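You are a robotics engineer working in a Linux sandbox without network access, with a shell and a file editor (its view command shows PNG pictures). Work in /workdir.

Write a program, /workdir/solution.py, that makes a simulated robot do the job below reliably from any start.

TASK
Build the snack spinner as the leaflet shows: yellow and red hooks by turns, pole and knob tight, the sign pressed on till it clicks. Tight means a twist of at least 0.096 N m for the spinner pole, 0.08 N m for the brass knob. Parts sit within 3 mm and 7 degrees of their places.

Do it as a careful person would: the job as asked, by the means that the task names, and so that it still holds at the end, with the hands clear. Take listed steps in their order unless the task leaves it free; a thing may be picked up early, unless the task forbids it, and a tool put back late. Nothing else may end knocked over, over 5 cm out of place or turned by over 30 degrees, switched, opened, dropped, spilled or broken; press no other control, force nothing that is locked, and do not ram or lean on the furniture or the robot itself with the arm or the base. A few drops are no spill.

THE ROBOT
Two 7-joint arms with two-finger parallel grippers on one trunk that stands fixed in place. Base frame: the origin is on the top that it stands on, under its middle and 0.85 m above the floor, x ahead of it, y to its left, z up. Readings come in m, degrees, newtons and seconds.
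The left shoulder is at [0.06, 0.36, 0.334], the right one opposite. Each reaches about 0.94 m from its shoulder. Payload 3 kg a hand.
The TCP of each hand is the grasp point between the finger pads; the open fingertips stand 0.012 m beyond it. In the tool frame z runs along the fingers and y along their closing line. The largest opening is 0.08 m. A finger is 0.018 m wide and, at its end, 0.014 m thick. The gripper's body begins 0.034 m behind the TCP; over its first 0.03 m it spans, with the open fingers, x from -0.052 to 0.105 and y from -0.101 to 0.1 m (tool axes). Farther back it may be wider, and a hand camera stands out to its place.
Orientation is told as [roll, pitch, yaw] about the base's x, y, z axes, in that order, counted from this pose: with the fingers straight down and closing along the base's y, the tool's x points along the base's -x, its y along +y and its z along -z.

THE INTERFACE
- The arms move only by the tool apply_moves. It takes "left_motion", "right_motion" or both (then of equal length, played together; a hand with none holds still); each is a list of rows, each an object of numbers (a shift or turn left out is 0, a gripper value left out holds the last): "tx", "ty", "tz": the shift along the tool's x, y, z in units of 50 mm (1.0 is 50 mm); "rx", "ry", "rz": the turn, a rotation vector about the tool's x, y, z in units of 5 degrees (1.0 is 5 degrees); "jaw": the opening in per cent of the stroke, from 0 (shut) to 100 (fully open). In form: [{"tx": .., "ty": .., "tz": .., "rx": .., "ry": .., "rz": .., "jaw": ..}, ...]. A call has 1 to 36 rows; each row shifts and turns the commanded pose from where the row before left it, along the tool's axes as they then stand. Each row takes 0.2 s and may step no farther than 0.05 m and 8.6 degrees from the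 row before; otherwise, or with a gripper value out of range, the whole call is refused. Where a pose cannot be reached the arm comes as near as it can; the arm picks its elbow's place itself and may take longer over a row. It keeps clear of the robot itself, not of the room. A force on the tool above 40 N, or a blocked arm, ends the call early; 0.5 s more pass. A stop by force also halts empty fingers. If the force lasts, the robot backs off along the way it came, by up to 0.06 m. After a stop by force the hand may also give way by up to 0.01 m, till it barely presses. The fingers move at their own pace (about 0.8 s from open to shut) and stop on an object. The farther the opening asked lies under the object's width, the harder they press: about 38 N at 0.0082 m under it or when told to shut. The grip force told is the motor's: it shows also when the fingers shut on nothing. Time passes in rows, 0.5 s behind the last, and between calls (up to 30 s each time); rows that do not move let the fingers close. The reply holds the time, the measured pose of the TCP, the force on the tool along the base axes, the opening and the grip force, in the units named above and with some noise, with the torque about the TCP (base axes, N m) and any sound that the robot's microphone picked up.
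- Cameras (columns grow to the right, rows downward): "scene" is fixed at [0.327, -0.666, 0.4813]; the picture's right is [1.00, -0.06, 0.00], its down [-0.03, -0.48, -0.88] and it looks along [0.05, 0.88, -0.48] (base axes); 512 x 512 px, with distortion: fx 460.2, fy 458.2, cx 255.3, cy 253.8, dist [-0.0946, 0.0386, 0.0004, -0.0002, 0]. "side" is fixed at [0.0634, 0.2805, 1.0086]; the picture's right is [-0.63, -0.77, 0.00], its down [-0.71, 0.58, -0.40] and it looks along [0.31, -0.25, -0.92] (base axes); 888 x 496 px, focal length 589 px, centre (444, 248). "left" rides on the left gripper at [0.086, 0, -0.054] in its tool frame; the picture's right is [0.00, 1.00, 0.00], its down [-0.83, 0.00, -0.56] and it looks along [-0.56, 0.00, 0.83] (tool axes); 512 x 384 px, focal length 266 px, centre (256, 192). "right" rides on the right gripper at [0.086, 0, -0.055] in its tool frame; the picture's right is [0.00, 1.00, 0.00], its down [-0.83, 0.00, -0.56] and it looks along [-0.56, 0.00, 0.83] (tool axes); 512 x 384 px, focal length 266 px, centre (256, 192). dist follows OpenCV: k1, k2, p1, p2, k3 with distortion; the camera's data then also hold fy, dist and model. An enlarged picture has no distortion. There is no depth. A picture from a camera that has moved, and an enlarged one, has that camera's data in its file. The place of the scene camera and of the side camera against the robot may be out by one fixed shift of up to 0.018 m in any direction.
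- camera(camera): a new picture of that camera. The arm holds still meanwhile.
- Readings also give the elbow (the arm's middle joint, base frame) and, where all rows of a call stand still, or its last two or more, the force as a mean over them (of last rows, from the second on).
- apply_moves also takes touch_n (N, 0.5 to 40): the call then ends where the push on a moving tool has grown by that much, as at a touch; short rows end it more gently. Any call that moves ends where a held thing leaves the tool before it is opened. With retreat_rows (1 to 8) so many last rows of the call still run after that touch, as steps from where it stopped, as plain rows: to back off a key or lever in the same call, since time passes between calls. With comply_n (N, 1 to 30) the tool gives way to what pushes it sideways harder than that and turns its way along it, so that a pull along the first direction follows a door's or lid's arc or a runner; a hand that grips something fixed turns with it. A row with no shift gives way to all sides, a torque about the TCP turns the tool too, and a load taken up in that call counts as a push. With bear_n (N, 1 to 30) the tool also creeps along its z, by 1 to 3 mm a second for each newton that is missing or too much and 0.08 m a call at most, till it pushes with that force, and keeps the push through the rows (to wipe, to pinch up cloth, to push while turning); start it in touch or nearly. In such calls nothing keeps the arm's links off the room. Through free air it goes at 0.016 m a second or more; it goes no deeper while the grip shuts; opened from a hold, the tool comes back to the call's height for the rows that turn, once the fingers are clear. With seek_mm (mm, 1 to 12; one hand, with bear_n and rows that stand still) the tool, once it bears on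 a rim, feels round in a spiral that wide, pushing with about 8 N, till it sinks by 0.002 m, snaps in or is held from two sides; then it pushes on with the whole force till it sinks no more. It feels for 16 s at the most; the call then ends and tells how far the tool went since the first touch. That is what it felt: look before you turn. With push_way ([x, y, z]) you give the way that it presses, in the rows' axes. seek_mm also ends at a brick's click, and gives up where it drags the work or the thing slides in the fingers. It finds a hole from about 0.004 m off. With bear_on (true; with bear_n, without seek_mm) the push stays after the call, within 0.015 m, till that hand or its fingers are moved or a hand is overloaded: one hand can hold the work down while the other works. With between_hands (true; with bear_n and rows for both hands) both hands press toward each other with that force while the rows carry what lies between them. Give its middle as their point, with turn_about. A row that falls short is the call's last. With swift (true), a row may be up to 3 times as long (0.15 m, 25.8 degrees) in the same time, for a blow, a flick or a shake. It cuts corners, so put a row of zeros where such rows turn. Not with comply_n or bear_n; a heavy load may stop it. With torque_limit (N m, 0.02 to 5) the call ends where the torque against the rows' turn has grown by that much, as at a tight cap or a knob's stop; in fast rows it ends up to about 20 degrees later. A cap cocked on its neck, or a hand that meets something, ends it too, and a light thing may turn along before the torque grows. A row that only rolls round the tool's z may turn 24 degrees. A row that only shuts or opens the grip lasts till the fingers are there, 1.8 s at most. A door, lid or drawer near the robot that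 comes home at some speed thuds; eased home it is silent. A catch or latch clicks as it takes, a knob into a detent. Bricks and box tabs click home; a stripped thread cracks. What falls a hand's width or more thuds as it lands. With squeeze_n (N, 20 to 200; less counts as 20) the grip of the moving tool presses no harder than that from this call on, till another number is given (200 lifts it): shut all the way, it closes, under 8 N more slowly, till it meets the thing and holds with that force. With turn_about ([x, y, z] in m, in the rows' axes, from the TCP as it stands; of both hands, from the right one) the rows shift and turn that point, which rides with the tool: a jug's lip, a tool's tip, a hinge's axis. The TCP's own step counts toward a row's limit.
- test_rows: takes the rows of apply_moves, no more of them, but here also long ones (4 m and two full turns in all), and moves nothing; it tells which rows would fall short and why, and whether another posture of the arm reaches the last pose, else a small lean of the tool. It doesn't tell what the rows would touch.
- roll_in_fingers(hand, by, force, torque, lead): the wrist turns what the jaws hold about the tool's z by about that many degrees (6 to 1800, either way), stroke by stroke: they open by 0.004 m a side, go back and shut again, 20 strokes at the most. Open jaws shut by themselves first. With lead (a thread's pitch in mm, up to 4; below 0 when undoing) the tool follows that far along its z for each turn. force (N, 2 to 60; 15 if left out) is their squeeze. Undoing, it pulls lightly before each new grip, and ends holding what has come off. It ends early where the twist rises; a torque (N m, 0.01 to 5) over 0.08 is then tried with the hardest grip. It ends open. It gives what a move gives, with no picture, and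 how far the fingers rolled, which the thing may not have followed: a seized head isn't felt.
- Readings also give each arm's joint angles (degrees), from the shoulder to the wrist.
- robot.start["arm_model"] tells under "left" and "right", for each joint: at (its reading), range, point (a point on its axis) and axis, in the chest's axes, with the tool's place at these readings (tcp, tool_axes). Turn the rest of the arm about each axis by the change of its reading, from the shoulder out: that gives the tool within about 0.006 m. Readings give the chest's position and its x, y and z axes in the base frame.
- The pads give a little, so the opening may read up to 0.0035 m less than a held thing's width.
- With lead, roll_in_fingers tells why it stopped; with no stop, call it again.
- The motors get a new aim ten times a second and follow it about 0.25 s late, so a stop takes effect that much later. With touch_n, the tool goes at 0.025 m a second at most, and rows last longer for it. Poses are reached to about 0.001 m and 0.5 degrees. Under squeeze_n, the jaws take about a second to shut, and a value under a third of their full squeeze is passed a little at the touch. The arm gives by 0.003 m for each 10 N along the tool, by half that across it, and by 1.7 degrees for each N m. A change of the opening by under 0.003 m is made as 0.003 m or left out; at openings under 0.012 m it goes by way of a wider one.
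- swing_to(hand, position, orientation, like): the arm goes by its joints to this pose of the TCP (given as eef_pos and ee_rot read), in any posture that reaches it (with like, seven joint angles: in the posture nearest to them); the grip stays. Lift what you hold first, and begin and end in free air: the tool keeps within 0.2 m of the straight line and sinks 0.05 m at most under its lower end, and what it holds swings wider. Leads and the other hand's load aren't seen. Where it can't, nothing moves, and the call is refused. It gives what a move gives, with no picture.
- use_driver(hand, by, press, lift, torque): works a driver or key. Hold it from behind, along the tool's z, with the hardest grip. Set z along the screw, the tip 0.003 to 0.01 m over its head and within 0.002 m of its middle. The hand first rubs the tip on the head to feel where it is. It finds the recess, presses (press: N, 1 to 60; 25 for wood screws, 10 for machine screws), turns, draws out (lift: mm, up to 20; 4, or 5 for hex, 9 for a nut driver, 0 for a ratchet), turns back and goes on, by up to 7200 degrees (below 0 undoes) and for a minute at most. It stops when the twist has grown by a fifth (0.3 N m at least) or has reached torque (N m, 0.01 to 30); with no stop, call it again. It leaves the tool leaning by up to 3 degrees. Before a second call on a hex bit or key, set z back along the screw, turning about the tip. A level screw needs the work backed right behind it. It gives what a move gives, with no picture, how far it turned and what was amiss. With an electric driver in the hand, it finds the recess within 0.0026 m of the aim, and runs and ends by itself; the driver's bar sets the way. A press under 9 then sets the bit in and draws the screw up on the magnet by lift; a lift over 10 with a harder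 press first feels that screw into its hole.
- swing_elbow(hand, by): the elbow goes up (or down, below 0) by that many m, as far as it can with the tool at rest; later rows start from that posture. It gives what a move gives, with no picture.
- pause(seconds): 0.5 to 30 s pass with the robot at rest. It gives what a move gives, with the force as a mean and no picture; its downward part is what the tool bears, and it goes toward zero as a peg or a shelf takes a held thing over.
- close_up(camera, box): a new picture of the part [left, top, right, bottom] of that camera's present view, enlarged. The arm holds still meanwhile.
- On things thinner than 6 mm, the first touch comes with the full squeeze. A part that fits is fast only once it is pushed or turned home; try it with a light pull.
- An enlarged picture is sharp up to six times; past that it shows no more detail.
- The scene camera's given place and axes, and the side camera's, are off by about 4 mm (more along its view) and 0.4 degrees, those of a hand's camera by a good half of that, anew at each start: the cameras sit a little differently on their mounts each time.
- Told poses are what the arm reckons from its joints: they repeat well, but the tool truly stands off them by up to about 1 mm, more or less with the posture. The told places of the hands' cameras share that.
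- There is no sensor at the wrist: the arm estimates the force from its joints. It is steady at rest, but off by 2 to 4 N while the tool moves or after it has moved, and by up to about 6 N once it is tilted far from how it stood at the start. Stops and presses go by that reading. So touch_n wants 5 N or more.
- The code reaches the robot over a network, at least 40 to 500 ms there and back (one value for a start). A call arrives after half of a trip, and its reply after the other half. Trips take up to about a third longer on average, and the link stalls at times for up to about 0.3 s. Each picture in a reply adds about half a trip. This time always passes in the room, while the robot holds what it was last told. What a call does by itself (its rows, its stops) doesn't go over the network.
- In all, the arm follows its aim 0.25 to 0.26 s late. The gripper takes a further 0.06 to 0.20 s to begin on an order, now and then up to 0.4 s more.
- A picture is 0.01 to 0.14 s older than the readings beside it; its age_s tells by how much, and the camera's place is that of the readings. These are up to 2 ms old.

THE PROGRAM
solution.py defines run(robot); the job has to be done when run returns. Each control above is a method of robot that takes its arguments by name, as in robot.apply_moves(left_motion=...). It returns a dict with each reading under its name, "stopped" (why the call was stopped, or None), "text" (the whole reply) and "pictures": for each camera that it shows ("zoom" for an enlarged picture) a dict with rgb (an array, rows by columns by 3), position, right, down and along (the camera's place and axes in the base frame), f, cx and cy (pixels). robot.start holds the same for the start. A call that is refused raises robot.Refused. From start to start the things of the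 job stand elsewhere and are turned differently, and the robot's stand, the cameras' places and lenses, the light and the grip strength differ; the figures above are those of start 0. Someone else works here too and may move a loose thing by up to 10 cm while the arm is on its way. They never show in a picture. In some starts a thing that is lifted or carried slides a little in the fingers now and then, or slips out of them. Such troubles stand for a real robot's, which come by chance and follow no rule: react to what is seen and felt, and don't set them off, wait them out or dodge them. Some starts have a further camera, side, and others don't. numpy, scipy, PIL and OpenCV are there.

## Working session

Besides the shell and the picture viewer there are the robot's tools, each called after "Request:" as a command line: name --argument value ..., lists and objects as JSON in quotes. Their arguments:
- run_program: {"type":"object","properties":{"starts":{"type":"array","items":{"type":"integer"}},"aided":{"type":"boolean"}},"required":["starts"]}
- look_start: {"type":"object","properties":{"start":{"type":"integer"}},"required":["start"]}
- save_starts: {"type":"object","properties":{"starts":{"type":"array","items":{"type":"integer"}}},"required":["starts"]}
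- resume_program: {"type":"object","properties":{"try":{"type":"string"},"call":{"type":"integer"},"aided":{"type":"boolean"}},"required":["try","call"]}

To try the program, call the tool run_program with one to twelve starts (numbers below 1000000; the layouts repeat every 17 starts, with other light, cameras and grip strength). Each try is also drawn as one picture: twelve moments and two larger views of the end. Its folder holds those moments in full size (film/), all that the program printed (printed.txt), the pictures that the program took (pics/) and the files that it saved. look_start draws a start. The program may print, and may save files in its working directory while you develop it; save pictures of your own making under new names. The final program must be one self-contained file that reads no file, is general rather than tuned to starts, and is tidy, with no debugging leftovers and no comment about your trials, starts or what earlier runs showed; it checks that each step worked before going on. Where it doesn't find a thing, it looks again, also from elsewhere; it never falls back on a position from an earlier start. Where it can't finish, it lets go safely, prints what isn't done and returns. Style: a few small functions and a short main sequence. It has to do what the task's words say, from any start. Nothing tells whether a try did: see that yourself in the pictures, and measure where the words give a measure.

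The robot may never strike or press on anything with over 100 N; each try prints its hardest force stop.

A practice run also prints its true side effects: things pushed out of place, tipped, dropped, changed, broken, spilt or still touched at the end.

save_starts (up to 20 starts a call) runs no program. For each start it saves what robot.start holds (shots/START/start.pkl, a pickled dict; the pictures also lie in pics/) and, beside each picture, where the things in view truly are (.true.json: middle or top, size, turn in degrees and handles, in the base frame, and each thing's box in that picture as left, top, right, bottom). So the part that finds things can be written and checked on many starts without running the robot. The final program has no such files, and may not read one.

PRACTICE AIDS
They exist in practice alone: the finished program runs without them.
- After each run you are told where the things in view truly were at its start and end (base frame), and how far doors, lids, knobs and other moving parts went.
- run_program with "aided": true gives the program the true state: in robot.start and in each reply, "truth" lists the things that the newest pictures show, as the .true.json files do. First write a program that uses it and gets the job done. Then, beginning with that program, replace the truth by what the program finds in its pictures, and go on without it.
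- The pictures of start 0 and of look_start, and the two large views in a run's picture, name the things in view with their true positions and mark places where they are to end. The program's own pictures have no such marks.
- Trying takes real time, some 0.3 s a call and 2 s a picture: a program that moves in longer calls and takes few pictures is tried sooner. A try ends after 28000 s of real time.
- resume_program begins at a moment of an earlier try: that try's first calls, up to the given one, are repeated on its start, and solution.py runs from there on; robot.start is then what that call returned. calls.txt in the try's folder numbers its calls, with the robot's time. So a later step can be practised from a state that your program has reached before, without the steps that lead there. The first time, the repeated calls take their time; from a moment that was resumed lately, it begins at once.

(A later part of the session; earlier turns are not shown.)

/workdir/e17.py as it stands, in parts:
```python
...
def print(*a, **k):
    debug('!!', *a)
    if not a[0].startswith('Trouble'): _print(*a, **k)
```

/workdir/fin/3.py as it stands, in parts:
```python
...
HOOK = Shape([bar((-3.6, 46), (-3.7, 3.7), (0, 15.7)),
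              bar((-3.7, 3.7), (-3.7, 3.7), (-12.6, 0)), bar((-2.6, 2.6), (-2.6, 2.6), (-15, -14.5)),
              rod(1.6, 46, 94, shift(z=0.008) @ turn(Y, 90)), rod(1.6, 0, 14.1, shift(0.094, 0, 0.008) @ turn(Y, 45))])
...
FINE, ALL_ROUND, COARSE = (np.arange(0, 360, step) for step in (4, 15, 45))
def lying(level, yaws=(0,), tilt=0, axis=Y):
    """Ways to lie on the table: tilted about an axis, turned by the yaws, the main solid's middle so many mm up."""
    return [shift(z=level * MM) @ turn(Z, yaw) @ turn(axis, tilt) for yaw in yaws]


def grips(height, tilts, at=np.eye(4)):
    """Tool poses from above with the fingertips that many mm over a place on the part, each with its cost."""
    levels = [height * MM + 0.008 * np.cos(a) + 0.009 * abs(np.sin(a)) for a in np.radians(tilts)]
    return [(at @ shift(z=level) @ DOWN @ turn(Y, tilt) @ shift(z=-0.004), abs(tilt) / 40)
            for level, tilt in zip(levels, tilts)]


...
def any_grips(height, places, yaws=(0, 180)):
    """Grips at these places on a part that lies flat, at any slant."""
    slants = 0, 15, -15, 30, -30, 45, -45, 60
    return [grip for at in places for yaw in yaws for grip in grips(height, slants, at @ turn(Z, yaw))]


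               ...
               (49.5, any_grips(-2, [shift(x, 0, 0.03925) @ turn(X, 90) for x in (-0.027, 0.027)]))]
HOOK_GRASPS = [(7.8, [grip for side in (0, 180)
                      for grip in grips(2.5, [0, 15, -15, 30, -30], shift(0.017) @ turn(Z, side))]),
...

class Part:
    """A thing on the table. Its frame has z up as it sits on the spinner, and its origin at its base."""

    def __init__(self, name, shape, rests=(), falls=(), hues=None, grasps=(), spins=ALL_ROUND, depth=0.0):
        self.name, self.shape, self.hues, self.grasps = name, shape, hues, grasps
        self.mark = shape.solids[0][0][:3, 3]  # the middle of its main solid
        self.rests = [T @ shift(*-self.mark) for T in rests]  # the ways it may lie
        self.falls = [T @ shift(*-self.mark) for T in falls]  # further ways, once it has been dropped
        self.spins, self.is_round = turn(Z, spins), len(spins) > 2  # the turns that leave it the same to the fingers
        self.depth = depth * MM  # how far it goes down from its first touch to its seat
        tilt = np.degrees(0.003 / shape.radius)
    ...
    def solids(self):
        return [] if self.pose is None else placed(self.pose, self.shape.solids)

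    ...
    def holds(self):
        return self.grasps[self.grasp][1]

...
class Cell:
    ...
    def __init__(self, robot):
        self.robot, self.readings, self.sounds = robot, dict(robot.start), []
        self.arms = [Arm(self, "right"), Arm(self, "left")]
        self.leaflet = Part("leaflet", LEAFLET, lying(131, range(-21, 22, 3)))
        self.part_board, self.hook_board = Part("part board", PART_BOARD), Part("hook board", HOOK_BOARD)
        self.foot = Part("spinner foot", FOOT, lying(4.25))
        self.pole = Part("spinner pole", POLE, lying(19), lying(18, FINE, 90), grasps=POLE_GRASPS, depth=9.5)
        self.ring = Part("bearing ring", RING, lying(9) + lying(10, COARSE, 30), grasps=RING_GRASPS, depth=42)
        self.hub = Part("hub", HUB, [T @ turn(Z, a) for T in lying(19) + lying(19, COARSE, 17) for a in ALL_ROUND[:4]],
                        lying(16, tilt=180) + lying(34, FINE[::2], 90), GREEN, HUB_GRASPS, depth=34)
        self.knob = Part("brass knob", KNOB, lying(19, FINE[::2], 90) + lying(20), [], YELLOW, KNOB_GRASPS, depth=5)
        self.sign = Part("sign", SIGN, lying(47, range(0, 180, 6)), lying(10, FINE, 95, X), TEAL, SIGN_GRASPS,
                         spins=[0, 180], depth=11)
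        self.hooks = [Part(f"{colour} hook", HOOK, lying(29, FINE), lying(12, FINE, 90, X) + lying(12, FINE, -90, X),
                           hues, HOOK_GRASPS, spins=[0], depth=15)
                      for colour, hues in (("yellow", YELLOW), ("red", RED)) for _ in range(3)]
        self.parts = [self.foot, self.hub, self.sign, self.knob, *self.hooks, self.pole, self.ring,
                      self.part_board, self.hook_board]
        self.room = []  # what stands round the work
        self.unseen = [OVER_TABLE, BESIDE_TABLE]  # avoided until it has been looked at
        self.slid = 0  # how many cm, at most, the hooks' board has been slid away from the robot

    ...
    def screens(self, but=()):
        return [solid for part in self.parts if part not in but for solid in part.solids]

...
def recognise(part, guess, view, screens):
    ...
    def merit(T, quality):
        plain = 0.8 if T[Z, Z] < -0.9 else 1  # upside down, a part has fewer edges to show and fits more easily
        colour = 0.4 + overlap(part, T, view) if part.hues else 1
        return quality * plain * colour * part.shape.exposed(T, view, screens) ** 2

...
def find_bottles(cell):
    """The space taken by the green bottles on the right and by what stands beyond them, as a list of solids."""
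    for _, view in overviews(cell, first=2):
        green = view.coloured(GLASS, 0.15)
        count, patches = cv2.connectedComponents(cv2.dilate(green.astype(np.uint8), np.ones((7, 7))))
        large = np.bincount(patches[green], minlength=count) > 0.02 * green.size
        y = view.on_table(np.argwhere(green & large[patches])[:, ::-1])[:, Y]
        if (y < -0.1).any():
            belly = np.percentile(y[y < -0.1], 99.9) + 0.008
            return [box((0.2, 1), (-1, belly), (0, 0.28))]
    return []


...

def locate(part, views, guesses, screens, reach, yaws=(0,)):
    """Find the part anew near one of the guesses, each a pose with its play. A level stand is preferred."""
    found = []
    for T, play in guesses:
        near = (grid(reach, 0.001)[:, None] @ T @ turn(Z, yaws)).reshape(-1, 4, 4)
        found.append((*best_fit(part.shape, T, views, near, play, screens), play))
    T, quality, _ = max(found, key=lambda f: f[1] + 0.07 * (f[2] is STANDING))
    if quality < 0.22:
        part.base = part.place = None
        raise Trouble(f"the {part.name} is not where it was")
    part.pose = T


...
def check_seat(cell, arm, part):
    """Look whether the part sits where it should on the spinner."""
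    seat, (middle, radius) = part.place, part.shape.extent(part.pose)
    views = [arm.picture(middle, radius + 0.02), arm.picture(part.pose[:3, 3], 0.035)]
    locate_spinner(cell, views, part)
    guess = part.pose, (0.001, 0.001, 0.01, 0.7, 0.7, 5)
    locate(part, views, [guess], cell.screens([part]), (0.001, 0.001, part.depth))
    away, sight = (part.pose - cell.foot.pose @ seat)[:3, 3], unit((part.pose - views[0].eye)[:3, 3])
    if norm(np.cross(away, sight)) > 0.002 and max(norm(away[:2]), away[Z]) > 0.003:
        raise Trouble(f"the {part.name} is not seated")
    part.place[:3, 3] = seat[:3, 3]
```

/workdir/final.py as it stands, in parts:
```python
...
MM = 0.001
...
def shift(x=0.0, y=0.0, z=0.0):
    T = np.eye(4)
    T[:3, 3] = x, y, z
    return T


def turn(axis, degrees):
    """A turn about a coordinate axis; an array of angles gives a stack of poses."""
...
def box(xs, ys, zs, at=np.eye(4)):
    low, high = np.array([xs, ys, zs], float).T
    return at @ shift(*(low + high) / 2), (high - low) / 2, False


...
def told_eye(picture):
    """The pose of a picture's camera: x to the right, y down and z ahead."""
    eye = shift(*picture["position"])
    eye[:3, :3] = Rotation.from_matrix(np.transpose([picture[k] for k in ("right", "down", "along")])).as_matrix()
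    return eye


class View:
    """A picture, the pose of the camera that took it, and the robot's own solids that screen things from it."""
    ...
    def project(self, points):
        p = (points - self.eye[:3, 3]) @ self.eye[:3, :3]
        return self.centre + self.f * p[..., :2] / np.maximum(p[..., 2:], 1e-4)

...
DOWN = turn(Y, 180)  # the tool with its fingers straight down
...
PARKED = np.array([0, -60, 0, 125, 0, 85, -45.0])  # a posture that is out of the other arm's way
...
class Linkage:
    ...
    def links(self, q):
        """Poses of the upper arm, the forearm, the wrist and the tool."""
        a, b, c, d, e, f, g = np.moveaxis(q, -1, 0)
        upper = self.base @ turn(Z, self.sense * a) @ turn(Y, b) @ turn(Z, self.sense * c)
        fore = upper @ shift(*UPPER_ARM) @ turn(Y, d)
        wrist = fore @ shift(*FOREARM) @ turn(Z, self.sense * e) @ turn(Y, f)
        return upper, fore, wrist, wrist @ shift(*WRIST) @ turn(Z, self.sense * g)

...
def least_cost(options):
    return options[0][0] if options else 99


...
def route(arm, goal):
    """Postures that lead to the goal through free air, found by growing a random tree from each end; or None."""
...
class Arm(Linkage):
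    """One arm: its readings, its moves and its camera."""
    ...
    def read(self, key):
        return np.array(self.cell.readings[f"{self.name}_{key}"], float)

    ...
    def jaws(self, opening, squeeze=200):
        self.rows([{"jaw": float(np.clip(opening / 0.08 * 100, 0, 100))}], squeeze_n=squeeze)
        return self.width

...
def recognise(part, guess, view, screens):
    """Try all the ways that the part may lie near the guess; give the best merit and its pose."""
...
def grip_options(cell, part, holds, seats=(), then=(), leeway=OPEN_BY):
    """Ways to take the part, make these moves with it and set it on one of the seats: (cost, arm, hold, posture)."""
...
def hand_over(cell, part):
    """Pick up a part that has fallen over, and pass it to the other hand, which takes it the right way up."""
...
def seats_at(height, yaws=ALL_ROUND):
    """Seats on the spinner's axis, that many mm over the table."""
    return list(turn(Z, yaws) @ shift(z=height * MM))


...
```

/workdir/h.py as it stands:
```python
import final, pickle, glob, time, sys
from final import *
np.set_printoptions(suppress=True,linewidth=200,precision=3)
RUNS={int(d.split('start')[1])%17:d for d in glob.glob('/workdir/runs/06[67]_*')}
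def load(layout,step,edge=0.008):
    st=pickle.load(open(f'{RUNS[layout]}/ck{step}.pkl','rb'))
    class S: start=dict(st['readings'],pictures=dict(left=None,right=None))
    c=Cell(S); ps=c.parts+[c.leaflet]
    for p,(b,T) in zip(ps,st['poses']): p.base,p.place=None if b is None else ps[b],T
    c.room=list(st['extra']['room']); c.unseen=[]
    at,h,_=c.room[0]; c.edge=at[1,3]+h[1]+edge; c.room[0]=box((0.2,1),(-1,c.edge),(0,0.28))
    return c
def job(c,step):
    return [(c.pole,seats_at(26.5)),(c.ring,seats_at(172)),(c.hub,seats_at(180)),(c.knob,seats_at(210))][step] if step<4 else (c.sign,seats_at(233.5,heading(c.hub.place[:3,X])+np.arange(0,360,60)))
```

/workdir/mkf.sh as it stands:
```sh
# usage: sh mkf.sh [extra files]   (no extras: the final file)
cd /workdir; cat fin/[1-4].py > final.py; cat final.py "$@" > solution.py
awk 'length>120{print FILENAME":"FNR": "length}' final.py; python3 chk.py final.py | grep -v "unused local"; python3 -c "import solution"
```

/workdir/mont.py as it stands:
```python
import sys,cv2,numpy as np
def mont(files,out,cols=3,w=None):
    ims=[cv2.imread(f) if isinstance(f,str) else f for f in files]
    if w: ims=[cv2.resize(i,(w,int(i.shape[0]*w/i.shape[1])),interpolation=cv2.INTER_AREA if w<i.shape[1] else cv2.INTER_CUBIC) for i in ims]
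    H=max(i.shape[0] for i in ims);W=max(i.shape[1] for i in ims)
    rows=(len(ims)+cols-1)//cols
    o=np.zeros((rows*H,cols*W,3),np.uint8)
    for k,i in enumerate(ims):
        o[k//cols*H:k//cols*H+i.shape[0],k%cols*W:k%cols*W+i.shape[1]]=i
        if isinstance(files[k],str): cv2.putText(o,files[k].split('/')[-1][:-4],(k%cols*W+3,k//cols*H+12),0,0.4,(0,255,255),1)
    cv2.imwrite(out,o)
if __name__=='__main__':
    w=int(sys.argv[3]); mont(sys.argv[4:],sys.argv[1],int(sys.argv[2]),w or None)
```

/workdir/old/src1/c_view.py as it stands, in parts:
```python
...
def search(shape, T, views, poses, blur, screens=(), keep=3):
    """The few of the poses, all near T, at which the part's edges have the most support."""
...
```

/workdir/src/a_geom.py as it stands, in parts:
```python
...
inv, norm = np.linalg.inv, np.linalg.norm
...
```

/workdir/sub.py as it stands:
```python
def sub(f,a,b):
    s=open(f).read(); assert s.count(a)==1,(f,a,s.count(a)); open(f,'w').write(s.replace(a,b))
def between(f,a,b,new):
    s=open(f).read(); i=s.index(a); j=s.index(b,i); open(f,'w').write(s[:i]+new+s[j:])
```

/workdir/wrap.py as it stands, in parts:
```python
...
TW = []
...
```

```bash
cd /workdir && sed -n '/checkpoint 8 /,$p' runs/074_start205/log.txt | grep -v "seen spinner foot\|held" | cut -c1-140 | head -120
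```

```text
== checkpoint 8 red hook t 1296.0
  hopdev left [-6.  0.  6. -0.  0.  0.  0.] [328. 420.  78.]
grip red hook left [  82.   35.  -71.  170.   34.    6. -110.] t 1317.8
  locate red hook [0.57] [361.21 505.05  21.01] [-0.48 -1.47  0.01] [ 0.  -0.   0.2] k159
  locate red hook [0.64] [361.04 504.62  21.03] [ 0.42 -0.17  0.03] [ 0.1 -0.1  0. ] k160
  weigh 1.6
DROP red hook [396. 438. 103.]
!! Trouble at the red hook: the red hook slipped out of the fingers.
  locate spinner [0.71] [316.47 189.36   0.06] [-1.69 -0.77  0.  ] [ -0.   -0.  -57.1] k163
RESPIN 4 True [-0.19 -1.18  0.01] 0.12
  seen sign 0.74 [445. -36.  37.] k164
  seen red hook 0.58 [443. 455.  22.] k165
  seen red hook 0.38 [433. 334.  22.] k166
grip red hook left [-22.   4.  20. 162.  -6.  14. -73.] t 1427.6
  locate red hook [0.26] [413.68 385.34  21.  ] [-3.91 -6.12 -0.  ] [-0.  -0.   8.6] k167
grip red hook left [-22.   3.  19. 163.  -5.  14. -65.] t 1431.2
  locate red hook [0.3] [413.59 386.9   21.03] [-1.48  0.53  0.03] [ 0.   0.  -0.9] k168
  locate red hook [0.36] [413.5  386.54  21.02] [ 0.29 -0.22  0.02] [ 0.  -0.   0.2] k169
  weigh -0.5
  locate spinner [0.5] [316.7  189.13  -0.02] [ 0.32  0.07 -0.09] [ 0.  -0.   0.1] k173
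  locate spinner [0.49] [316.78 189.07  -0.12] [ 0.09  0.04 -0.09] [ 0.  -0.   0.1] k177
  down -0.4 left t=1504 [292.7 162.3 214.7] F [-1.4 -0.4  3.8] w 7.6 g 34.7 | None
  event apply_moves ['thud'] left t=1505 [292.1 162.9 213.6] F [-0.5 -1.   1. ] w 21.6 g 0.1 | None
  locate spinner [0.48] [317.42 189.03   0.05] [0.38 0.52 0.17] [-0.   0.   2.1] k181
  locate red hook [0.07] [305.05 174.83 199.32] [-0.02 -0.09 -2.74] [ 0.   0.  -0.3] k183
!! Trouble at the red hook: the red hook is not where it was.
  locate spinner [0.7] [316.83 189.35   0.07] [-1.35 -0.69  0.02] [ -0.    0.  -55.1] k186
RESPIN 4 True [-0.6  -0.3   0.02] -0.24
  seen sign 0.7 [445. -39.  38.] k187
  seen red hook 0.63 [443. 455.  22.] k188
  seen red hook 0.37 [223.  57.  21.] k189
  hopdev right [-5.  0.  5. -0. -0.  0.  0.] [183.  37. 129.]
grip red hook right [102.  16. -34. 148. -18.  12.  79.] t 1599.2
  locate red hook [0.4] [265.5   61.69  20.48] [ 7.99  0.45 -0.06] [0. 0. 1.] k190
  hopdev right [-5. -0.  4. -0. -3.  0.  2.] [186.  58.  95.]
grip red hook right [ 83.  14. -18. 147. -36.  14. -88.] t 1609.3
  locate red hook [0.34] [264.29  61.62  20.48] [ 1.2  -0.1   0.01] [ 0.   0.  -0.2] k191
  locate red hook [0.35] [263.36  61.61  20.49] [ 0.92 -0.13  0.02] [-0.  -0.  -0.9] k192
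!! Trouble at the red hook: the fingers missed the red hook.
  locate spinner [0.7] [317.06 189.71   0.05] [-0.87 -0.3   0.01] [ -0.    0.  -55.2] k195
RESPIN 4 True [-0.16  0.4  -0.03] -0.09
  seen sign 0.78 [444. -36.  38.] k196
  seen red hook 0.36 [232.  49.  23.] k197
  seen red hook 0.45 [224.  59.  21.] k198
  seen red hook 0.58 [443. 455.  22.] k199
grip red hook right [100.  16. -35. 149. -20.  11.  79.] t 1775.5
  locate red hook [0.33] [276.05  63.13  22.16] [ 4.86 -8.17  0.  ] [ 0.  -0.   1.4] k200
grip red hook right [100.  16. -34. 148. -20.  11.  79.] t 1779.6
  locate red hook [0.39] [264.03  61.29  22.13] [12.16 -0.02 -0.04] [ 0.  0. -3.] k201
grip red hook right [ 71.  13.  -6. 146. -42.  17. -81.] t 1791.2
  locate red hook [0.26] [263.83  61.63  22.12] [ 0.16 -0.36  0.  ] [ 0.   0.  -0.1] k202
  locate red hook [0.38] [263.87  61.49  22.11] [-0.03  0.14 -0.01] [-0.1  0.   2.8] k203
!! Trouble at the red hook: the fingers missed the red hook.
  hopdev right [ 5. -0. -5.  0.  0.  0.  0.] [274. 181. 282.]
  locate spinner [0.69] [316.71 189.28   0.09] [-1.25 -0.56  0.02] [  -0.     0.  -105.3] k206
RESPIN 4 True [ 0.15 -0.54  0.05] -50.09
  seen sign 0.64 [441. -35.  38.] k207
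  seen red hook 0.59 [442. 454.  23.] k208
  seen red hook 0.47 [224.  59.  22.] k209
  seen red hook 0.6 [442. 454.  23.] k210
guide spinner foot turn 60.0 x 322.28
grip yellow hook right [ 59.  24.  14.  95. -17.  73. -40.] t 1935.1
  locate yellow hook [0.51] [308.75 205.6  201.48] [-1.07 -1.09  0.02] [-0.   0.   0.3] k211
  locate yellow hook [0.65] [308.82 205.61 201.53] [-0.02 -0.08  0.05] [ 0.  -0.   0.1] k212
  hopdev right [-8.  0.  8.  0. -1. -0.  1.] [288. 187. 295.]
grip red hook right [ 60.  14.   3. 145. -46.  18. -81.] t 1961.5
  locate red hook [0.29] [278.76  64.24  20.67] [-4.64  2.36  0.  ] [ 0.  -0.  -0.1] k214
grip red hook right [ 60.  14.   3. 145. -47.  17. -82.] t 1965.1
  locate red hook [0.31] [279.36  63.99  20.67] [-0.55  0.33 -0.01] [-0.  -0.   0.2] k215
  locate red hook [0.29] [279.37  64.02  20.66] [-0.01 -0.03 -0.01] [-0.  0.  0.] k216
  weigh 3.5
!! Trouble at the red hook: the red hook sticks in its board.
  hopdev right [-4. -0.  4.  0.  1. -0. -1.] [254. 197. 436.]
  locate spinner [0.66] [316.87 188.98   0.11] [-1.12 -1.16  0.03] [ -0.    0.  -51.6] k219
RESPIN 4 True [ 0.33 -0.09  0.01] -6.34
  hopdev right [-8.  0.  8.  0.  1. -0. -1.] [412.  96. 314.]
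  hopdev right [-5. -0.  5. -0. -0.  0.  0.] [398. -22. 168.]
grip red hook right [104.  17. -37. 149. -13.   9.  70.] t 2022.9
  locate red hook [0.27] [279.33  63.1   20.65] [ 0.23  0.88 -0.01] [-0.   0.  -0.6] k220
  locate red hook [0.28] [277.62  63.35  20.66] [ 1.63 -0.58  0.01] [-0.  0.  1.] k221
  weigh 3.0
  locate spinner [0.54] [317.72 189.38  -0.25] [ 0.21  0.92 -0.36] [-0.   0.1  0.1] k225
  locate spinner [0.54] [317.63 189.61  -0.34] [-0.23  0.07 -0.09] [ 0.   0.1 -0.1] k229
  down 10.0 right t=2094 [300.5 165.1 240.9] F [-1.2 -1.1  1.1] w 6.3 g 35.6 | None
  down 9.7 right t=2101 [300.  165.2 240.6] F [-1.2 -1.   1.8] w 6.3 g 35.1 | None
  down -3.3 right t=2114 [299.7 163.9 227.8] F [-2.8 -4.1  0.2] w 6.3 g 35.3 | None
  event apply_moves ['thud'] right t=2116 [299.7 163.9 227.7] F [-0.7 -1.7 -1.5] w 20.4 g 0.0 | None
  locate spinner [0.66] [317.8  190.63  -0.21] [-0.7   0.77  0.13] [0.  0.  0.2] k233
  locate red hook [0.29] [306.53 174.77 192.15] [ 0.66 -0.21 -9.61] [-0.1 -0.  -0.2] k235
wall 2550
== checkpoint 9 red hook t 2117.5
guide spinner foot turn -60.0 x -6.19
grip yellow hook right [47. 31. 21. 84. -7. 81. 15.] t 2132.6
  locate yellow hook [0.49] [329.44 204.99 201.18] [-0.7  -0.23 -0.01] [ 0.   0.  -0.2] k237
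  locate yellow hook [0.64] [327.82 202.21 201.17] [-3.2  -0.34 -0.01] [0.  0.  0.2] k238
guide spinner foot turn -30.0 x -52.74
grip yellow hook right [ 38.  21.  23. 101.   6.  66.  63.] t 2154.4
  locate yellow hook [0.49] [336.98 188.26 201.06] [-0.42  0.11 -0.01] [-0.   0.   4.5] k240
  locate yellow hook [0.63] [336.94 188.26 201.07] [-0.05 -0.    0.01] [ 0. -0. -0.] k241
grip red hook left [ 19.   9. -37. 156. -35.  16. -73.] t 2187.2
  locate red hook [0.52] [441.23 506.24  22.26] [-1.25 -0.62  0.06] [-0.  -0.1  0. ] k243
  locate red hook [0.5] [441.14 506.41  22.37] [-0.17 -0.1   0.11] [-0.  -0.   0.1] k244
  weigh 1.5
  hopdev left [-4.  0.  4.  0.  1. -0. -1.] [492. 474. 169.]
  locate spinner [0.48] [318.1  189.98   0.  ] [0.17 0.7  0.22] [0.  0.  9.6] k248
  locate spinner [0.48] [318.01 189.85   0.06] [0.15 0.01 0.06] [ 0.   0.1 -0.7] k252
  down -0.8 left t=2261 [347.8 209.1 219.6] F [ 1.8 -2.1  2.8] w 6.7 g 34.9 | None
  locate spinner [0.54] [317.46 189.75   0.21] [ 0.44 -0.33  0.15] [-0.  0. -0.] k256
  locate red hook [0.63] [333.66 199.28 201.28] [ 0.16  0.08 -0.93] [-0.   0.   0.3] k258
wall 2727
== checkpoint 10 sign t 2264.4
grip sign right [ 43.  14.  -3. 137.   2.  29. -48.] t 2284.2
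  locate sign [0.6  0.53] [442.81 -36.37   9.97] [-1.02 -1.9  -0.03] [ 0.1 -0.   0.3] k260
  locate sign [0.65 0.62] [443.4  -36.71   9.86] [-0.3  -0.6  -0.15] [-0.3  0.1 -0. ] k261
DROP sign [315. 238. 287.]
  event apply_moves ['thud'] right t=2309 [314.8 238.2 340.8] F [ 0.  -2.4 -1.2] w 14.1 g 0.0 | None
!! Trouble at the sign: the sign slipped out of the fingers.
  locate spinner [0.62] [317.04 189.21   0.11] [-1.09 -0.84  0.01] [ -0.    0.  -12.1] k264
RESPIN 6 True [ 0.69  0.05 -0.09] 120.49
  seen sign 0.41 [409. 341.  10.] k265
```

```bash
cd /workdir && d=runs/074_start205; python3 mont.py m.png 4 384 $d/k166.jpg $d/k170.jpg $d/k171.jpg $d/k183.jpg $d/k189.jpg $d/k191.jpg $d/k223.jpg $d/k235.jpg $d/k236.jpg runs/074_start204/k036.jpg; grep held $d/log.txt | sed -n '17,24p' | cut -c1-120; grep -h room runs/074_start204/log.txt; ls runs/074_start204/pics | grep -v zoom | grep png | tr '\n' ' '
```

```text
  held red hook 0.3 [-0.2  -0.12 -0.56] [ 0.   0.2 -0.6] k171
  held red hook 0.28 [-0.09  0.09 -0.27] [-0.   0.   0.3] k175
  held red hook 0.48 [ 3.57  0.37 10.24] [ -0.  -12.6   0.3] k223
  held red hook 0.56 [3.7  0.1  3.27] [-0.  -9.5  0. ] k227
  held red hook 0.77 [-2.85 -0.01  1.03] [ 0.1  1.  -0.4] k246
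  held red hook 0.73 [ 0.21 -0.17  0.51] [ 0.   0.2 -0.1] k250
  held sign 0.6 [-0.02  0.01 -0.03] [ 0.2 -0.5 -1.1] k311
  held sign 0.58 [-0.08  0.04 -0.11] [-0.1 -0.1 -0.4] k313
room [np.float64(-307.2300667309571)]
000_left.png 000_right.png 000_scene.png 000_side.png 014_right.png 019_right.png 022_right.png 027_right.png 043_left.png 341_right.png 348_right.png 360_left.png 379_right.png 385_right.png 392_right.png 403_right.png 410_right.png 416_right.png 
```

View /workdir/m.png

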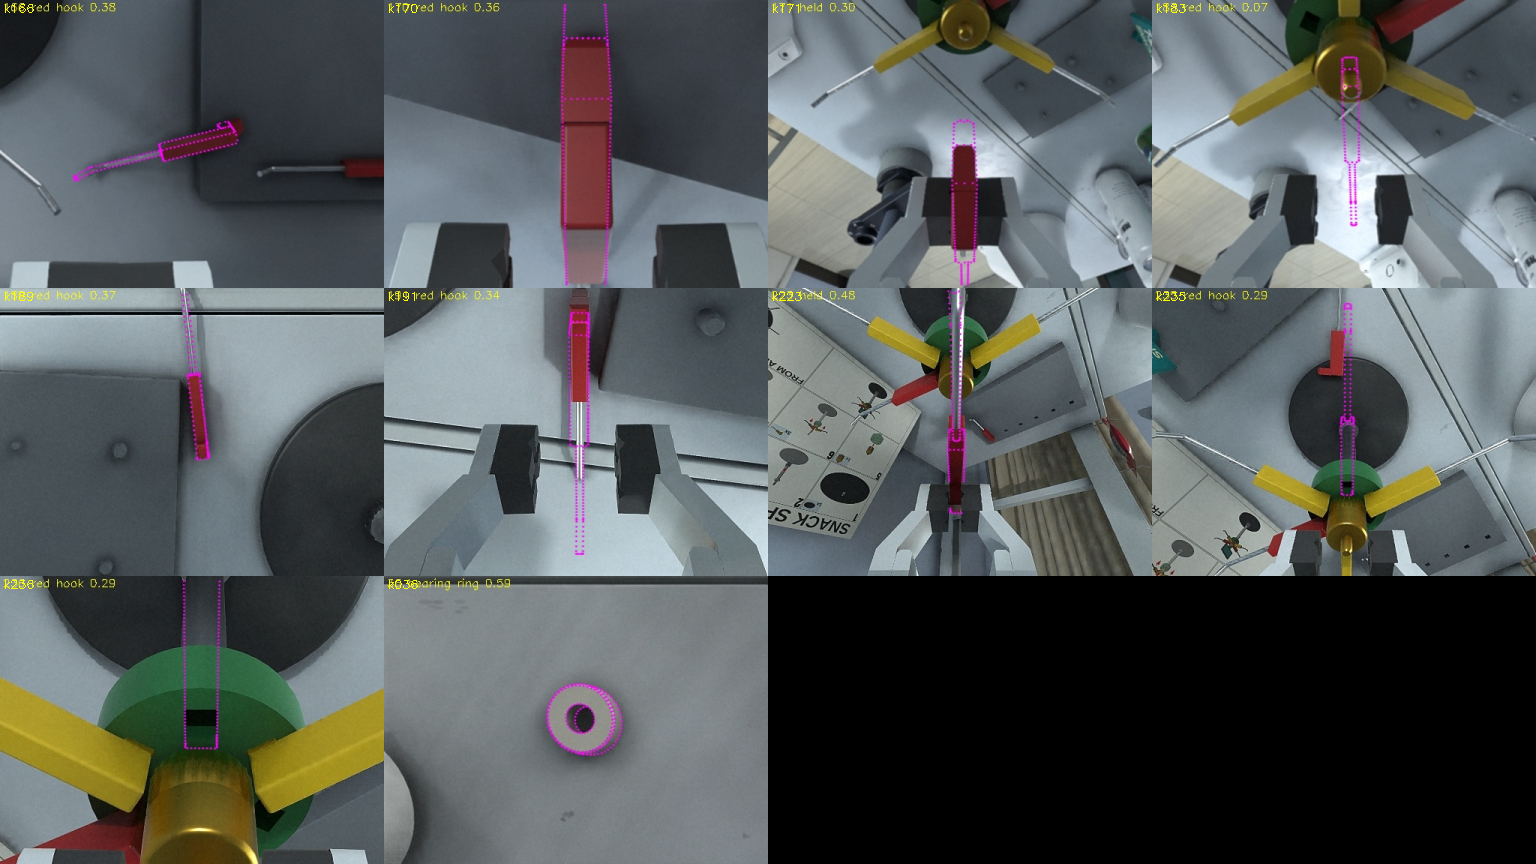

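```bash
cd /workdir && cat > st.py <<'E'
import glob,re,numpy as np,collections
Q=collections.defaultdict(list); H=collections.defaultdict(list); TW=[]
for d in sorted(glob.glob('runs/06[89]_*')+glob.glob('runs/07*')):
    try: L=open(d+'/log.txt').read().split('\n')
    except: continue
    for i,l in enumerate(L):
        m=re.match(r'  locate (spinner pole|bearing ring|hub|brass knob|\w+ hook|sign) \[([\d.]+)\]',l)
        if m and L[i-1].startswith('  locate spinner ['): Q[m[1]].append((float(m[2]),d[5:]))
        m=re.match(r'  held (.*?) ([\d.]+) \[',l)
        if m: H[m[1]].append((float(m[2]),d[5:]))
    t=[l for l in L if l.startswith('  twists')]; g=[l for l in L if l.startswith('  down')]
    if t: v=np.array(t[0][t[0].index('[')+1:-1].split(),float); TW.append((round(v[-max(4,len(v)//2):].mean(),2),len(v),re.search(r'g ([\d.]+)',g[0])[1],d[14:]))
for k,v in Q.items(): v.sort(); print(k,len(v),v[:6],'median',v[len(v)//2][0])
for k,v in H.items(): v.sort(); print('held',k,len(v),v[:6],'median',v[len(v)//2][0])
print([(float(a),b,c,d) for a,b,c,d in sorted(TW)])
E
python3 st.py; python3 mont.py m.png 2 760 runs/074_start204/pics/348_right.png runs/074_start204/pics/000_side.png runs/074_start204/pics/000_scene.png runs/074_start204/pics/019_right.png
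```

```text
spinner pole 52 [(0.53, '073_start111'), (0.54, '070_start81'), (0.54, '071_start114'), (0.55, '071_start118'), (0.55, '071_start132'), (0.56, '069_start106')] median 0.61
bearing ring 49 [(0.54, '072_start132'), (0.55, '071_start137'), (0.55, '074_start208'), (0.56, '069_start107'), (0.56, '073_start116'), (0.57, '073_start104')] median 0.66
hub 49 [(0.74, '073_start107'), (0.75, '070_start81'), (0.79, '071_start132'), (0.8, '072_start132'), (0.8, '074_start208'), (0.8, '074_start210')] median 0.85
brass knob 47 [(0.39, '074_start206'), (0.4, '069_start104'), (0.4, '073_start112'), (0.42, '069_start112'), (0.42, '070_start81'), (0.43, '068_start102')] median 0.46
yellow hook 104 [(0.15, '073_start112'), (0.49, '073_start132'), (0.51, '071_start132'), (0.51, '074_start205'), (0.53, '068_start101'), (0.55, '068_start101')] median 0.61
red hook 93 [(0.07, '074_start205'), (0.29, '074_start205'), (0.51, '071_start113'), (0.53, '071_start114'), (0.53, '073_start105'), (0.55, '071_start114')] median 0.64
sign 26 [(0.52, '071_start114'), (0.54, '069_start107'), (0.54, '069_start108'), (0.55, '068_start102'), (0.55, '069_start112'), (0.57, '069_start105')] median 0.6
held spinner pole 121 [(0.08, '073_start105'), (0.11, '073_start105'), (0.12, '073_start105'), (0.31, '073_start106'), (0.38, '069_start105'), (0.4, '072_start113')] median 0.53
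held bearing ring 98 [(0.5, '071_start132'), (0.51, '071_start115'), (0.53, '068_start101'), (0.53, '073_start111'), (0.56, '069_start104'), (0.56, '073_start104')] median 0.67
held hub 98 [(0.48, '073_start104'), (0.59, '073_start132'), (0.64, '069_start104'), (0.71, '071_start118'), (0.72, '069_start112'), (0.72, '072_start113')] median 0.82
held brass knob 109 [(0.24, '068_start102'), (0.25, '068_start102'), (0.27, '073_start112'), (0.28, '069_start112'), (0.32, '071_start118'), (0.32, '074_start205')] median 0.55
held yellow hook 237 [(0.36, '071_start132'), (0.37, '071_start132'), (0.38, '071_start132'), (0.38, '073_start106'), (0.39, '071_start132'), (0.39, '071_start132')] median 0.66
held red hook 238 [(0.24, '071_start113'), (0.26, '071_start113'), (0.27, '071_start113'), (0.28, '074_start205'), (0.3, '074_start205'), (0.34, '071_start113')] median 0.71
held sign 62 [(0.14, '071_start119'), (0.42, '071_start117'), (0.46, '069_start106'), (0.48, '071_start113'), (0.49, '071_start118'), (0.5, '071_start114')] median 0.55
[(0.1, 30, '32.4', '209'), (0.12, 16, '35.7', '120'), (0.12, 21, '34.3', '81'), (0.13, 21, '31.9', '200'), (0.14, 10, '35.3', '117'), (0.14, 15, '33.3', '109'), (0.15, 13, '29.0', '103'), (0.15, 16, '35.5', '204'), (0.15, 16, '42.1', '111'), (0.16, 5, '34.9', '205'), (0.16, 7, '34.3', '116'), (0.16, 7, '38.2', '106'), (0.16, 8, '43.5', '107'), (0.16, 11, '36.7', '211'), (0.16, 12, '34.3', '116'), (0.16, 13, '33.4', '109'), (0.17, 5, '29.7', '103'), (0.17, 5, '29.8', '132'), (0.17, 7, '30.4', '132'), (0.17, 14, '30.0', '132'), (0.18, 4, '43.5', '107'), (0.18, 5, '38.1', '106'), (0.18, 5, '40.9', '201'), (0.18, 5, '42.9', '104'), (0.18, 6, '29.7', '113'), (0.18, 9, '40.1', '102'), (0.19, 4, '28.4', '105'), (0.19, 4, '34.0', '206'), (0.19, 4, '34.9',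 '119'), (0.19, 4, '44.3', '110'), (0.19, 5, '29.2', '105'), (0.19, 9, '30.3', '113'), (0.2, 4, '28.8', '103'), (0.2, 4, '30.2', '113'), (0.2, 4, '38.9', '114'), (0.21, 4, '41.5', '111'), (0.21, 4, '41.9', '115'), (0.22, 4, '37.5', '80'), (0.22, 4, '41.3', '208'), (0.22, 4, '42.4', '104'), (0.22, 4, '44.0', '110'), (0.24, 4, '35.5', '118'), (0.24, 4, '36.9', '112'), (0.26, 4, '37.9', '108'), (0.26, 4, '37.9', '203'), (0.26, 4, '38.1', '108'), (0.26, 4, '40.1', '137'), (0.29, 4, '36.9', '112'), (0.3, 4, '44.2', '207'), (0.31, 4, '40.3', '210'), (0.31, 4, '43.3', '101'), (0.32, 4, '41.8', '202')]
```

View /workdir/m.png

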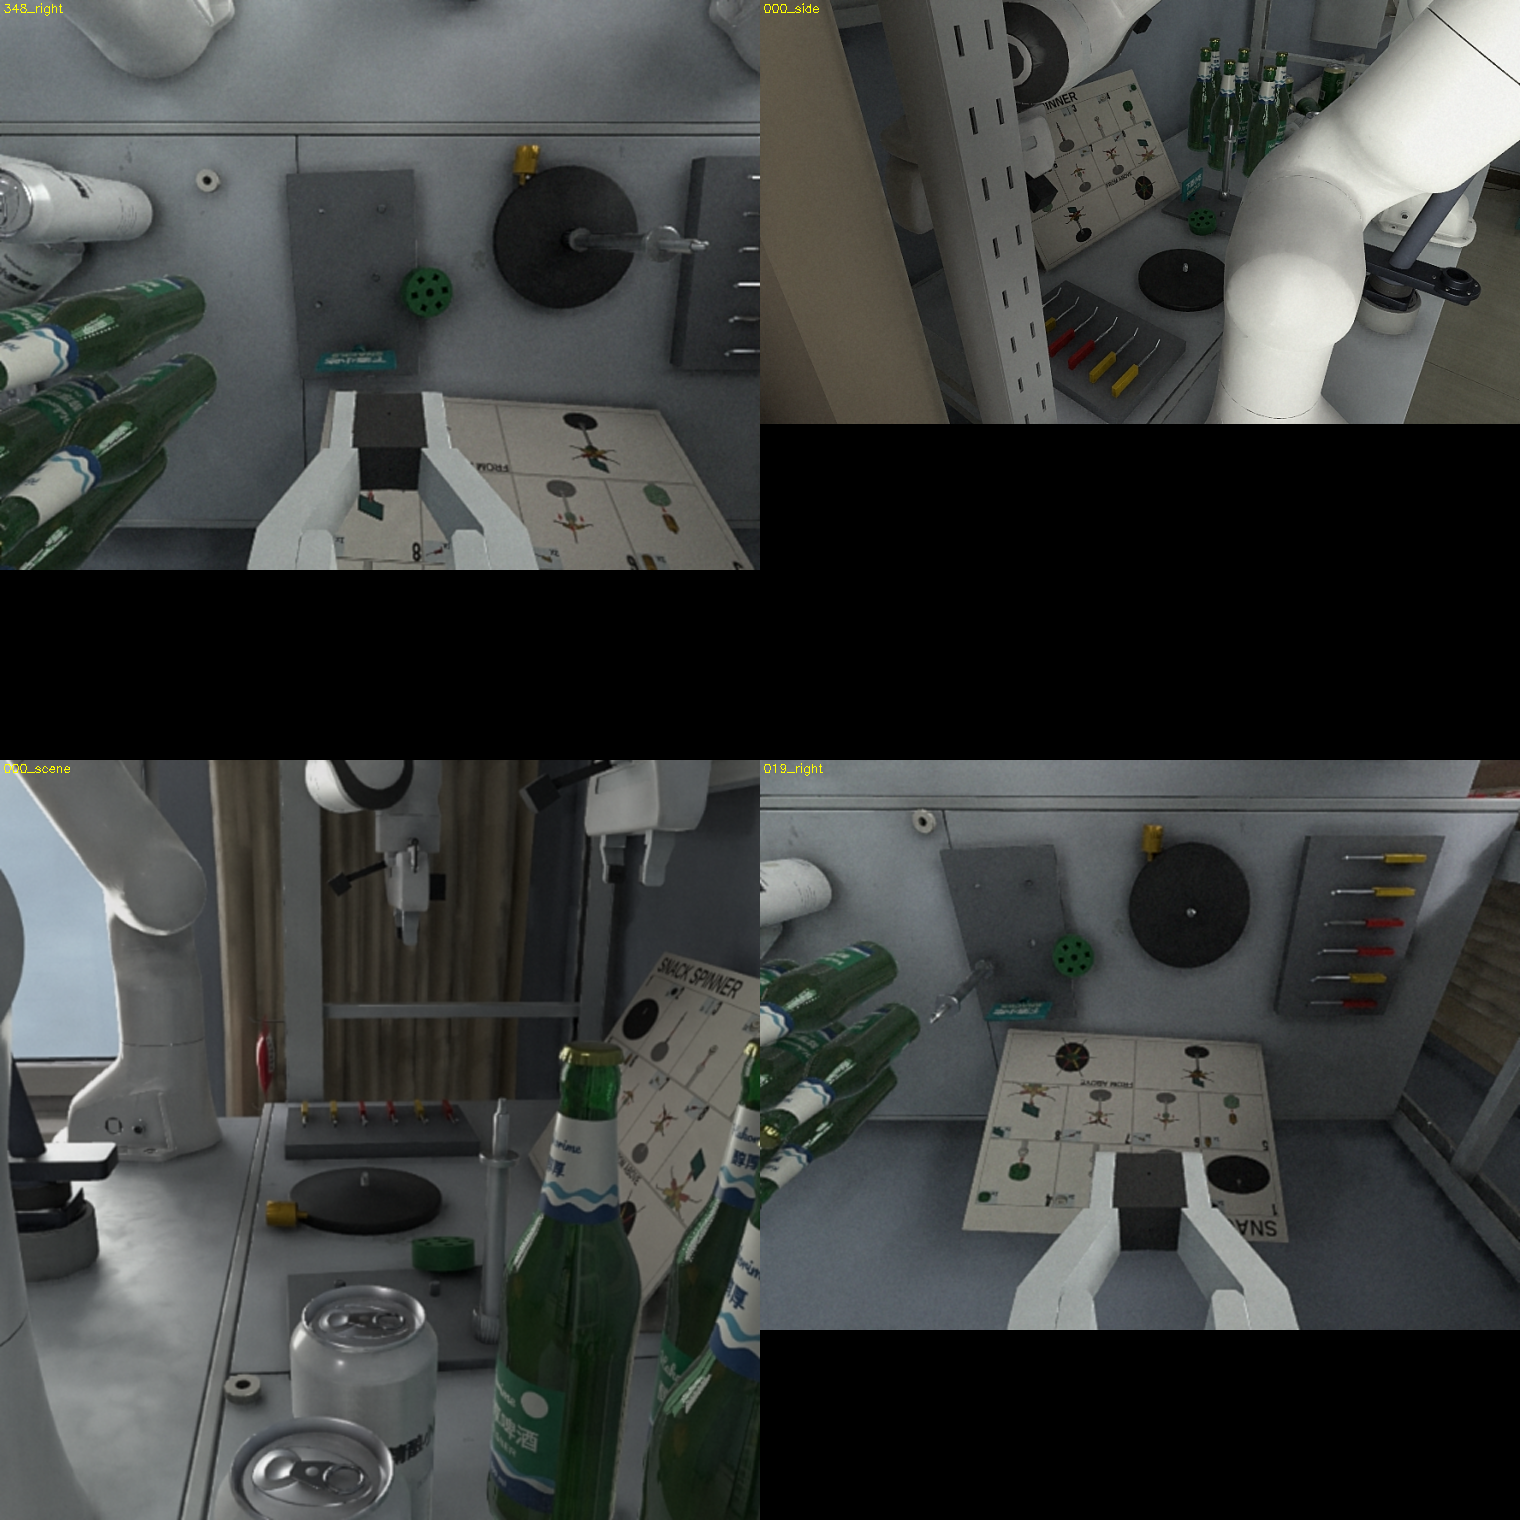

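```bash
cd /workdir && cp -r fin old/fin_074 && cat > ed.py <<'E'
from sub import *
f='fin/3.py'
sub(f,'''    """The space taken by the green bottles on the right and by what stands beyond them, as a list of solids."""''',
'''    """The space taken by the green bottles on the right and by the cans beside them, as a list of solids."""''')
sub(f,'''[box((0.2, 1), (-1, belly), (0, 0.28))]''','''[box((0.34, 1), (-1, belly), (0, 0.28)), box((0.2, 0.34), (-1, belly - 0.04), (0, 0.28))]''')
sub(f,'''def locate(part, views, guesses, screens, reach, yaws=(0,)):''','''def locate(part, views, guesses, screens, reach, yaws=(0,), least=0.22):''')
sub(f,'''    if quality < 0.22:
''','''    if quality < least:
''')
sub(f,'''    locate(part, views, [guess], cell.screens([part]), (0.001, 0.001, part.depth))
''','''    least = 0.22 if part.is_round else 0.36  # straight edges find a chance match more easily
    locate(part, views, [guess], cell.screens([part]), (0.001, 0.001, part.depth), least=least)
''')
between(f,'HOOK_GRASPS = [','''

class Part''','''HOOK_PEG = shift(z=-0.011) @ turn(Z, [90, -90]) @ turn(Y, -90)  # as it lies on either side
HOOK_GRASPS = [(7.8, [grip for side in (0, 180)
                      for grip in grips(2.5, [0, 15, -15, 30, -30], shift(0.017) @ turn(Z, side))]),
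               (7.8, [grip for peg in HOOK_PEG for grip in grips(-2.7, [-15], peg)]
                + [grip for side in (0, 180) for grip in grips(3, [0, 15, -15], turn(Z, side) @ DOWN)]),
               (7.8, any_grips(-2.7, HOOK_PEG @ shift(0.002))),
               (16, any_grips(-2.7, [shift(x, 0, 0.008) @ turn(X, side) for x in (0.018, 0.036) for side in (90, -90)],
                              (0, 180, -20, 20, 160, 200)))]
''')
sub(f,'''        self.hooks = [Part(f"{colour} hook", HOOK, lying(29, FINE), lying(12, FINE, 90, X) + lying(12, FINE, -90, X),
                           hues, HOOK_GRASPS, spins=[0], depth=15)
''','''        tipped = [T for tilt in (90, -90, 180) for T in lying(14, FINE, tilt, X)]
        self.hooks = [Part(f"{colour} hook", HOOK, lying(29, FINE), tipped, hues, HOOK_GRASPS, spins=[0], depth=15)
''')
sub(f,'''        plain = 0.8 if T[Z, Z] < -0.9 else 1  # upside down, a part has fewer edges to show and fits more easily
''','''        plain = 0.8 if part.is_round and T[Z, Z] < -0.9 else 1  # a bare underside has few edges and fits easily
''')
E
python3 ed.py && sh mkf.sh; cat > h12.py <<'E'
from h import *
def ld(L,s):
    c=load(L,s); c.room[0]=box((0.34,1),(-1,c.edge),(0,0.28)); c.room.append(box((0.2,0.34),(-1,c.edge-0.04),(0,0.28))); return c
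print(HOOK_PEG[0]@shift(0.002))
c=ld(0,1); p=c.ring; p.place=shift(.245,-.302,0); print('ring',c.edge,[(round(o[0],1),o[1].name) for o in grip_options(c,p,p.holds,seats_at(172))][:4])
for s,step,x,y,z,yaw in (200,5,499,37,4,-96),(206,4,518,147,4,-87),(209,4,516,77,4,-106),(211,6,522,336,4,-71),(210,5,476,233,4,-125),(202,4,332,305,27,-115),(208,9,388,266,24,68):
    c=ld(s%17,max(step,5)); p=c.hooks[max(step,5)-4]; p.base=None; out=[]
    for side in 90,-90,180:
        p.place=shift(x*MM,y*MM,z*MM)@turn(Z,yaw)@turn(X,side)@shift(-0.051,0,-0.002); r=[]
        for p.grasp in 1,2,3: r.append(round(float(least_cost(grip_options(c,p,p.holds))),1))
        out.append(r)
    print(s,out)
# hand-over of a hook that lay on its back
def setq(A,q):
    T=A.links(np.array(q,float))[3]; r=A.cell.readings
    r[A.name+'_joint angles']=q; r[A.name+'_eef_pos']=T[:3,3]; r[A.name+'_ee_rot']=Rotation.from_matrix((T@DOWN)[:3,:3]).as_euler('xyz',degrees=True)
def swing(A,q):
    if route(A,q) is None: return False
    setq(A,q); return True
Arm.swing=swing; final.measure_grip=lambda A:None
Arm.jaws=lambda A,w,s=0:A.cell.readings.update({A.name+'_width':w})
class Ok(Exception): pass
def ok(A,T): raise Ok
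Arm.settle=ok
for g in 0,1:
  for k in 2,3,4,5,6,7:
    c=ld(0,8); p=c.hooks[4]; p.base=p.place=None; p.grasp=1
    for A in c.arms: setq(A,PARKED)
    A=c.arms[g]; A.held=p; A.grip=inv(p.holds[k][0]); A.jaws(0.0074)
    try: hand_over(c,p)
    except Ok: print(g,k,'ok',end='; ')
    except Trouble as t: print(g,k,t)
E
time python3 h12.py
```

```text
[(19, 'scan'), (19, 'take'), (20, 'fit'), (20, 'line_up'), (21, '__init__'), (21, 'postures'), (22, 'hand_over'), (25, 'route')]
[[ 0.    -1.    -0.     0.   ]
 [ 0.     0.    -1.     0.   ]
 [ 1.     0.     0.    -0.009]
 [ 0.     0.     0.     1.   ]]
ring -0.30865042342333227 [(np.float64(10.1), 'left')]
200 [[99.0, 99.0, 99.0], [99.0, 99.0, 99.0], [99.0, 99.0, 99.0]]
206 [[99.0, 99.0, 99.0], [99.0, 99.0, 99.0], [99.0, 99.0, 99.0]]
209 [[99.0, 99.0, 99.0], [99.0, 99.0, 99.0], [99.0, 99.0, 99.0]]
211 [[99.0, 8.1, 99.0], [99.0, 99.0, 99.0], [99.0, 99.0, 99.0]]
210 [[99.0, 2.9, 4.7], [99.0, 99.0, 99.0], [99.0, 99.0, 99.0]]
202 [[99.0, 99.0, 4.8], [99.0, 4.4, 99.0], [1.8, 5.0, 99.0]]
208 [[99.0, 99.0, 99.0], [99.0, 99.0, 99.0], [99.0, 99.0, 99.0]]
0 2 ok; 0 3 ok; 0 4 ok; 0 5 ok; 0 6 ok; 0 7 the left arm finds no way to where it is needed
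1 2 ok; 1 3 ok; 1 4 ok; 1 5 ok; 1 6 ok; 1 7 the right arm finds no way to where it is needed/workdir/final.py:715: UserWarning: Gimbal lock detected. Setting third angle to zero since it is not possible to uniquely determine all angles.
  if self.swing(q):

real	0m16.350s
user	0m16.374s
sys	0m0.124s
```

```bash
cd /workdir && cat > h13.py <<'E'
from h import *
import json
def pic(f):
    j=json.load(open(f[:-4]+'.json')); j['rgb']=cv2.imread(f)[:,:,::-1].copy(); return View(j,told_eye(j),[])
c=load(0,0); p=c.hooks[3]; p.dropped=True
for P in np.array([(433,334,22),(223,57,21),(443,455,22)])*MM:
    done=0
    for f in sorted(glob.glob('runs/074_start205/pics/*_zoom.png'),key=lambda f:int(f.split('/')[-1].split('_')[0])):
        if int(f.split('/')[-1].split('_')[0])<700: continue
        z=pic(f)
        if z.eye[2,3]<0.45 or norm(z.project(P)-z.size/2)>70 or z.f<700: continue
        res=[]
        for l,rest in (14,p.falls[0]),(29,p.rests[0]):
            g=P+ (np.array([0.028,0.003,0]) if P[0]<0.3 else np.array([-0.005,0.028,0]))
            Q=z.eye[:3,3]+(g-z.eye[:3,3])*(l*MM-z.eye[2,3])/(0.029-z.eye[2,3])
            m,T=recognise(p,shift(*Q[:2])@rest,z,[]); res.append('%.2f up %.1f'%(m,T[2,2]))
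        print(P,f[-14:],res,flush=True); done+=1
        if done==3: break
E
time timeout 200 python3 h13.py
```

```text
[0.433 0.334 0.022] s/917_zoom.png ['0.38 up 1.0', '0.38 up 1.0']
[0.433 0.334 0.022] /1387_zoom.png ['0.06 up 1.0', '0.08 up 1.0']
[0.433 0.334 0.022] /1388_zoom.png ['0.06 up -0.0', '0.05 up 1.0']
[0.223 0.057 0.021] /1048_zoom.png ['0.65 up -1.0', '0.64 up -1.0']
[0.223 0.057 0.021] /1059_zoom.png ['0.20 up 1.0', '0.60 up -1.0']
[0.223 0.057 0.021] /1066_zoom.png ['0.22 up -0.0', '0.33 up -1.0']
[0.443 0.455 0.022] s/914_zoom.png ['0.59 up 1.0', '0.59 up 1.0']
[0.443 0.455 0.022] /1000_zoom.png ['0.52 up 1.0', '0.62 up 1.0']
[0.443 0.455 0.022] /1145_zoom.png ['0.60 up 1.0', '0.60 up 1.0']
real	0m42.267s
user	0m42.231s
sys	0m0.178s
```

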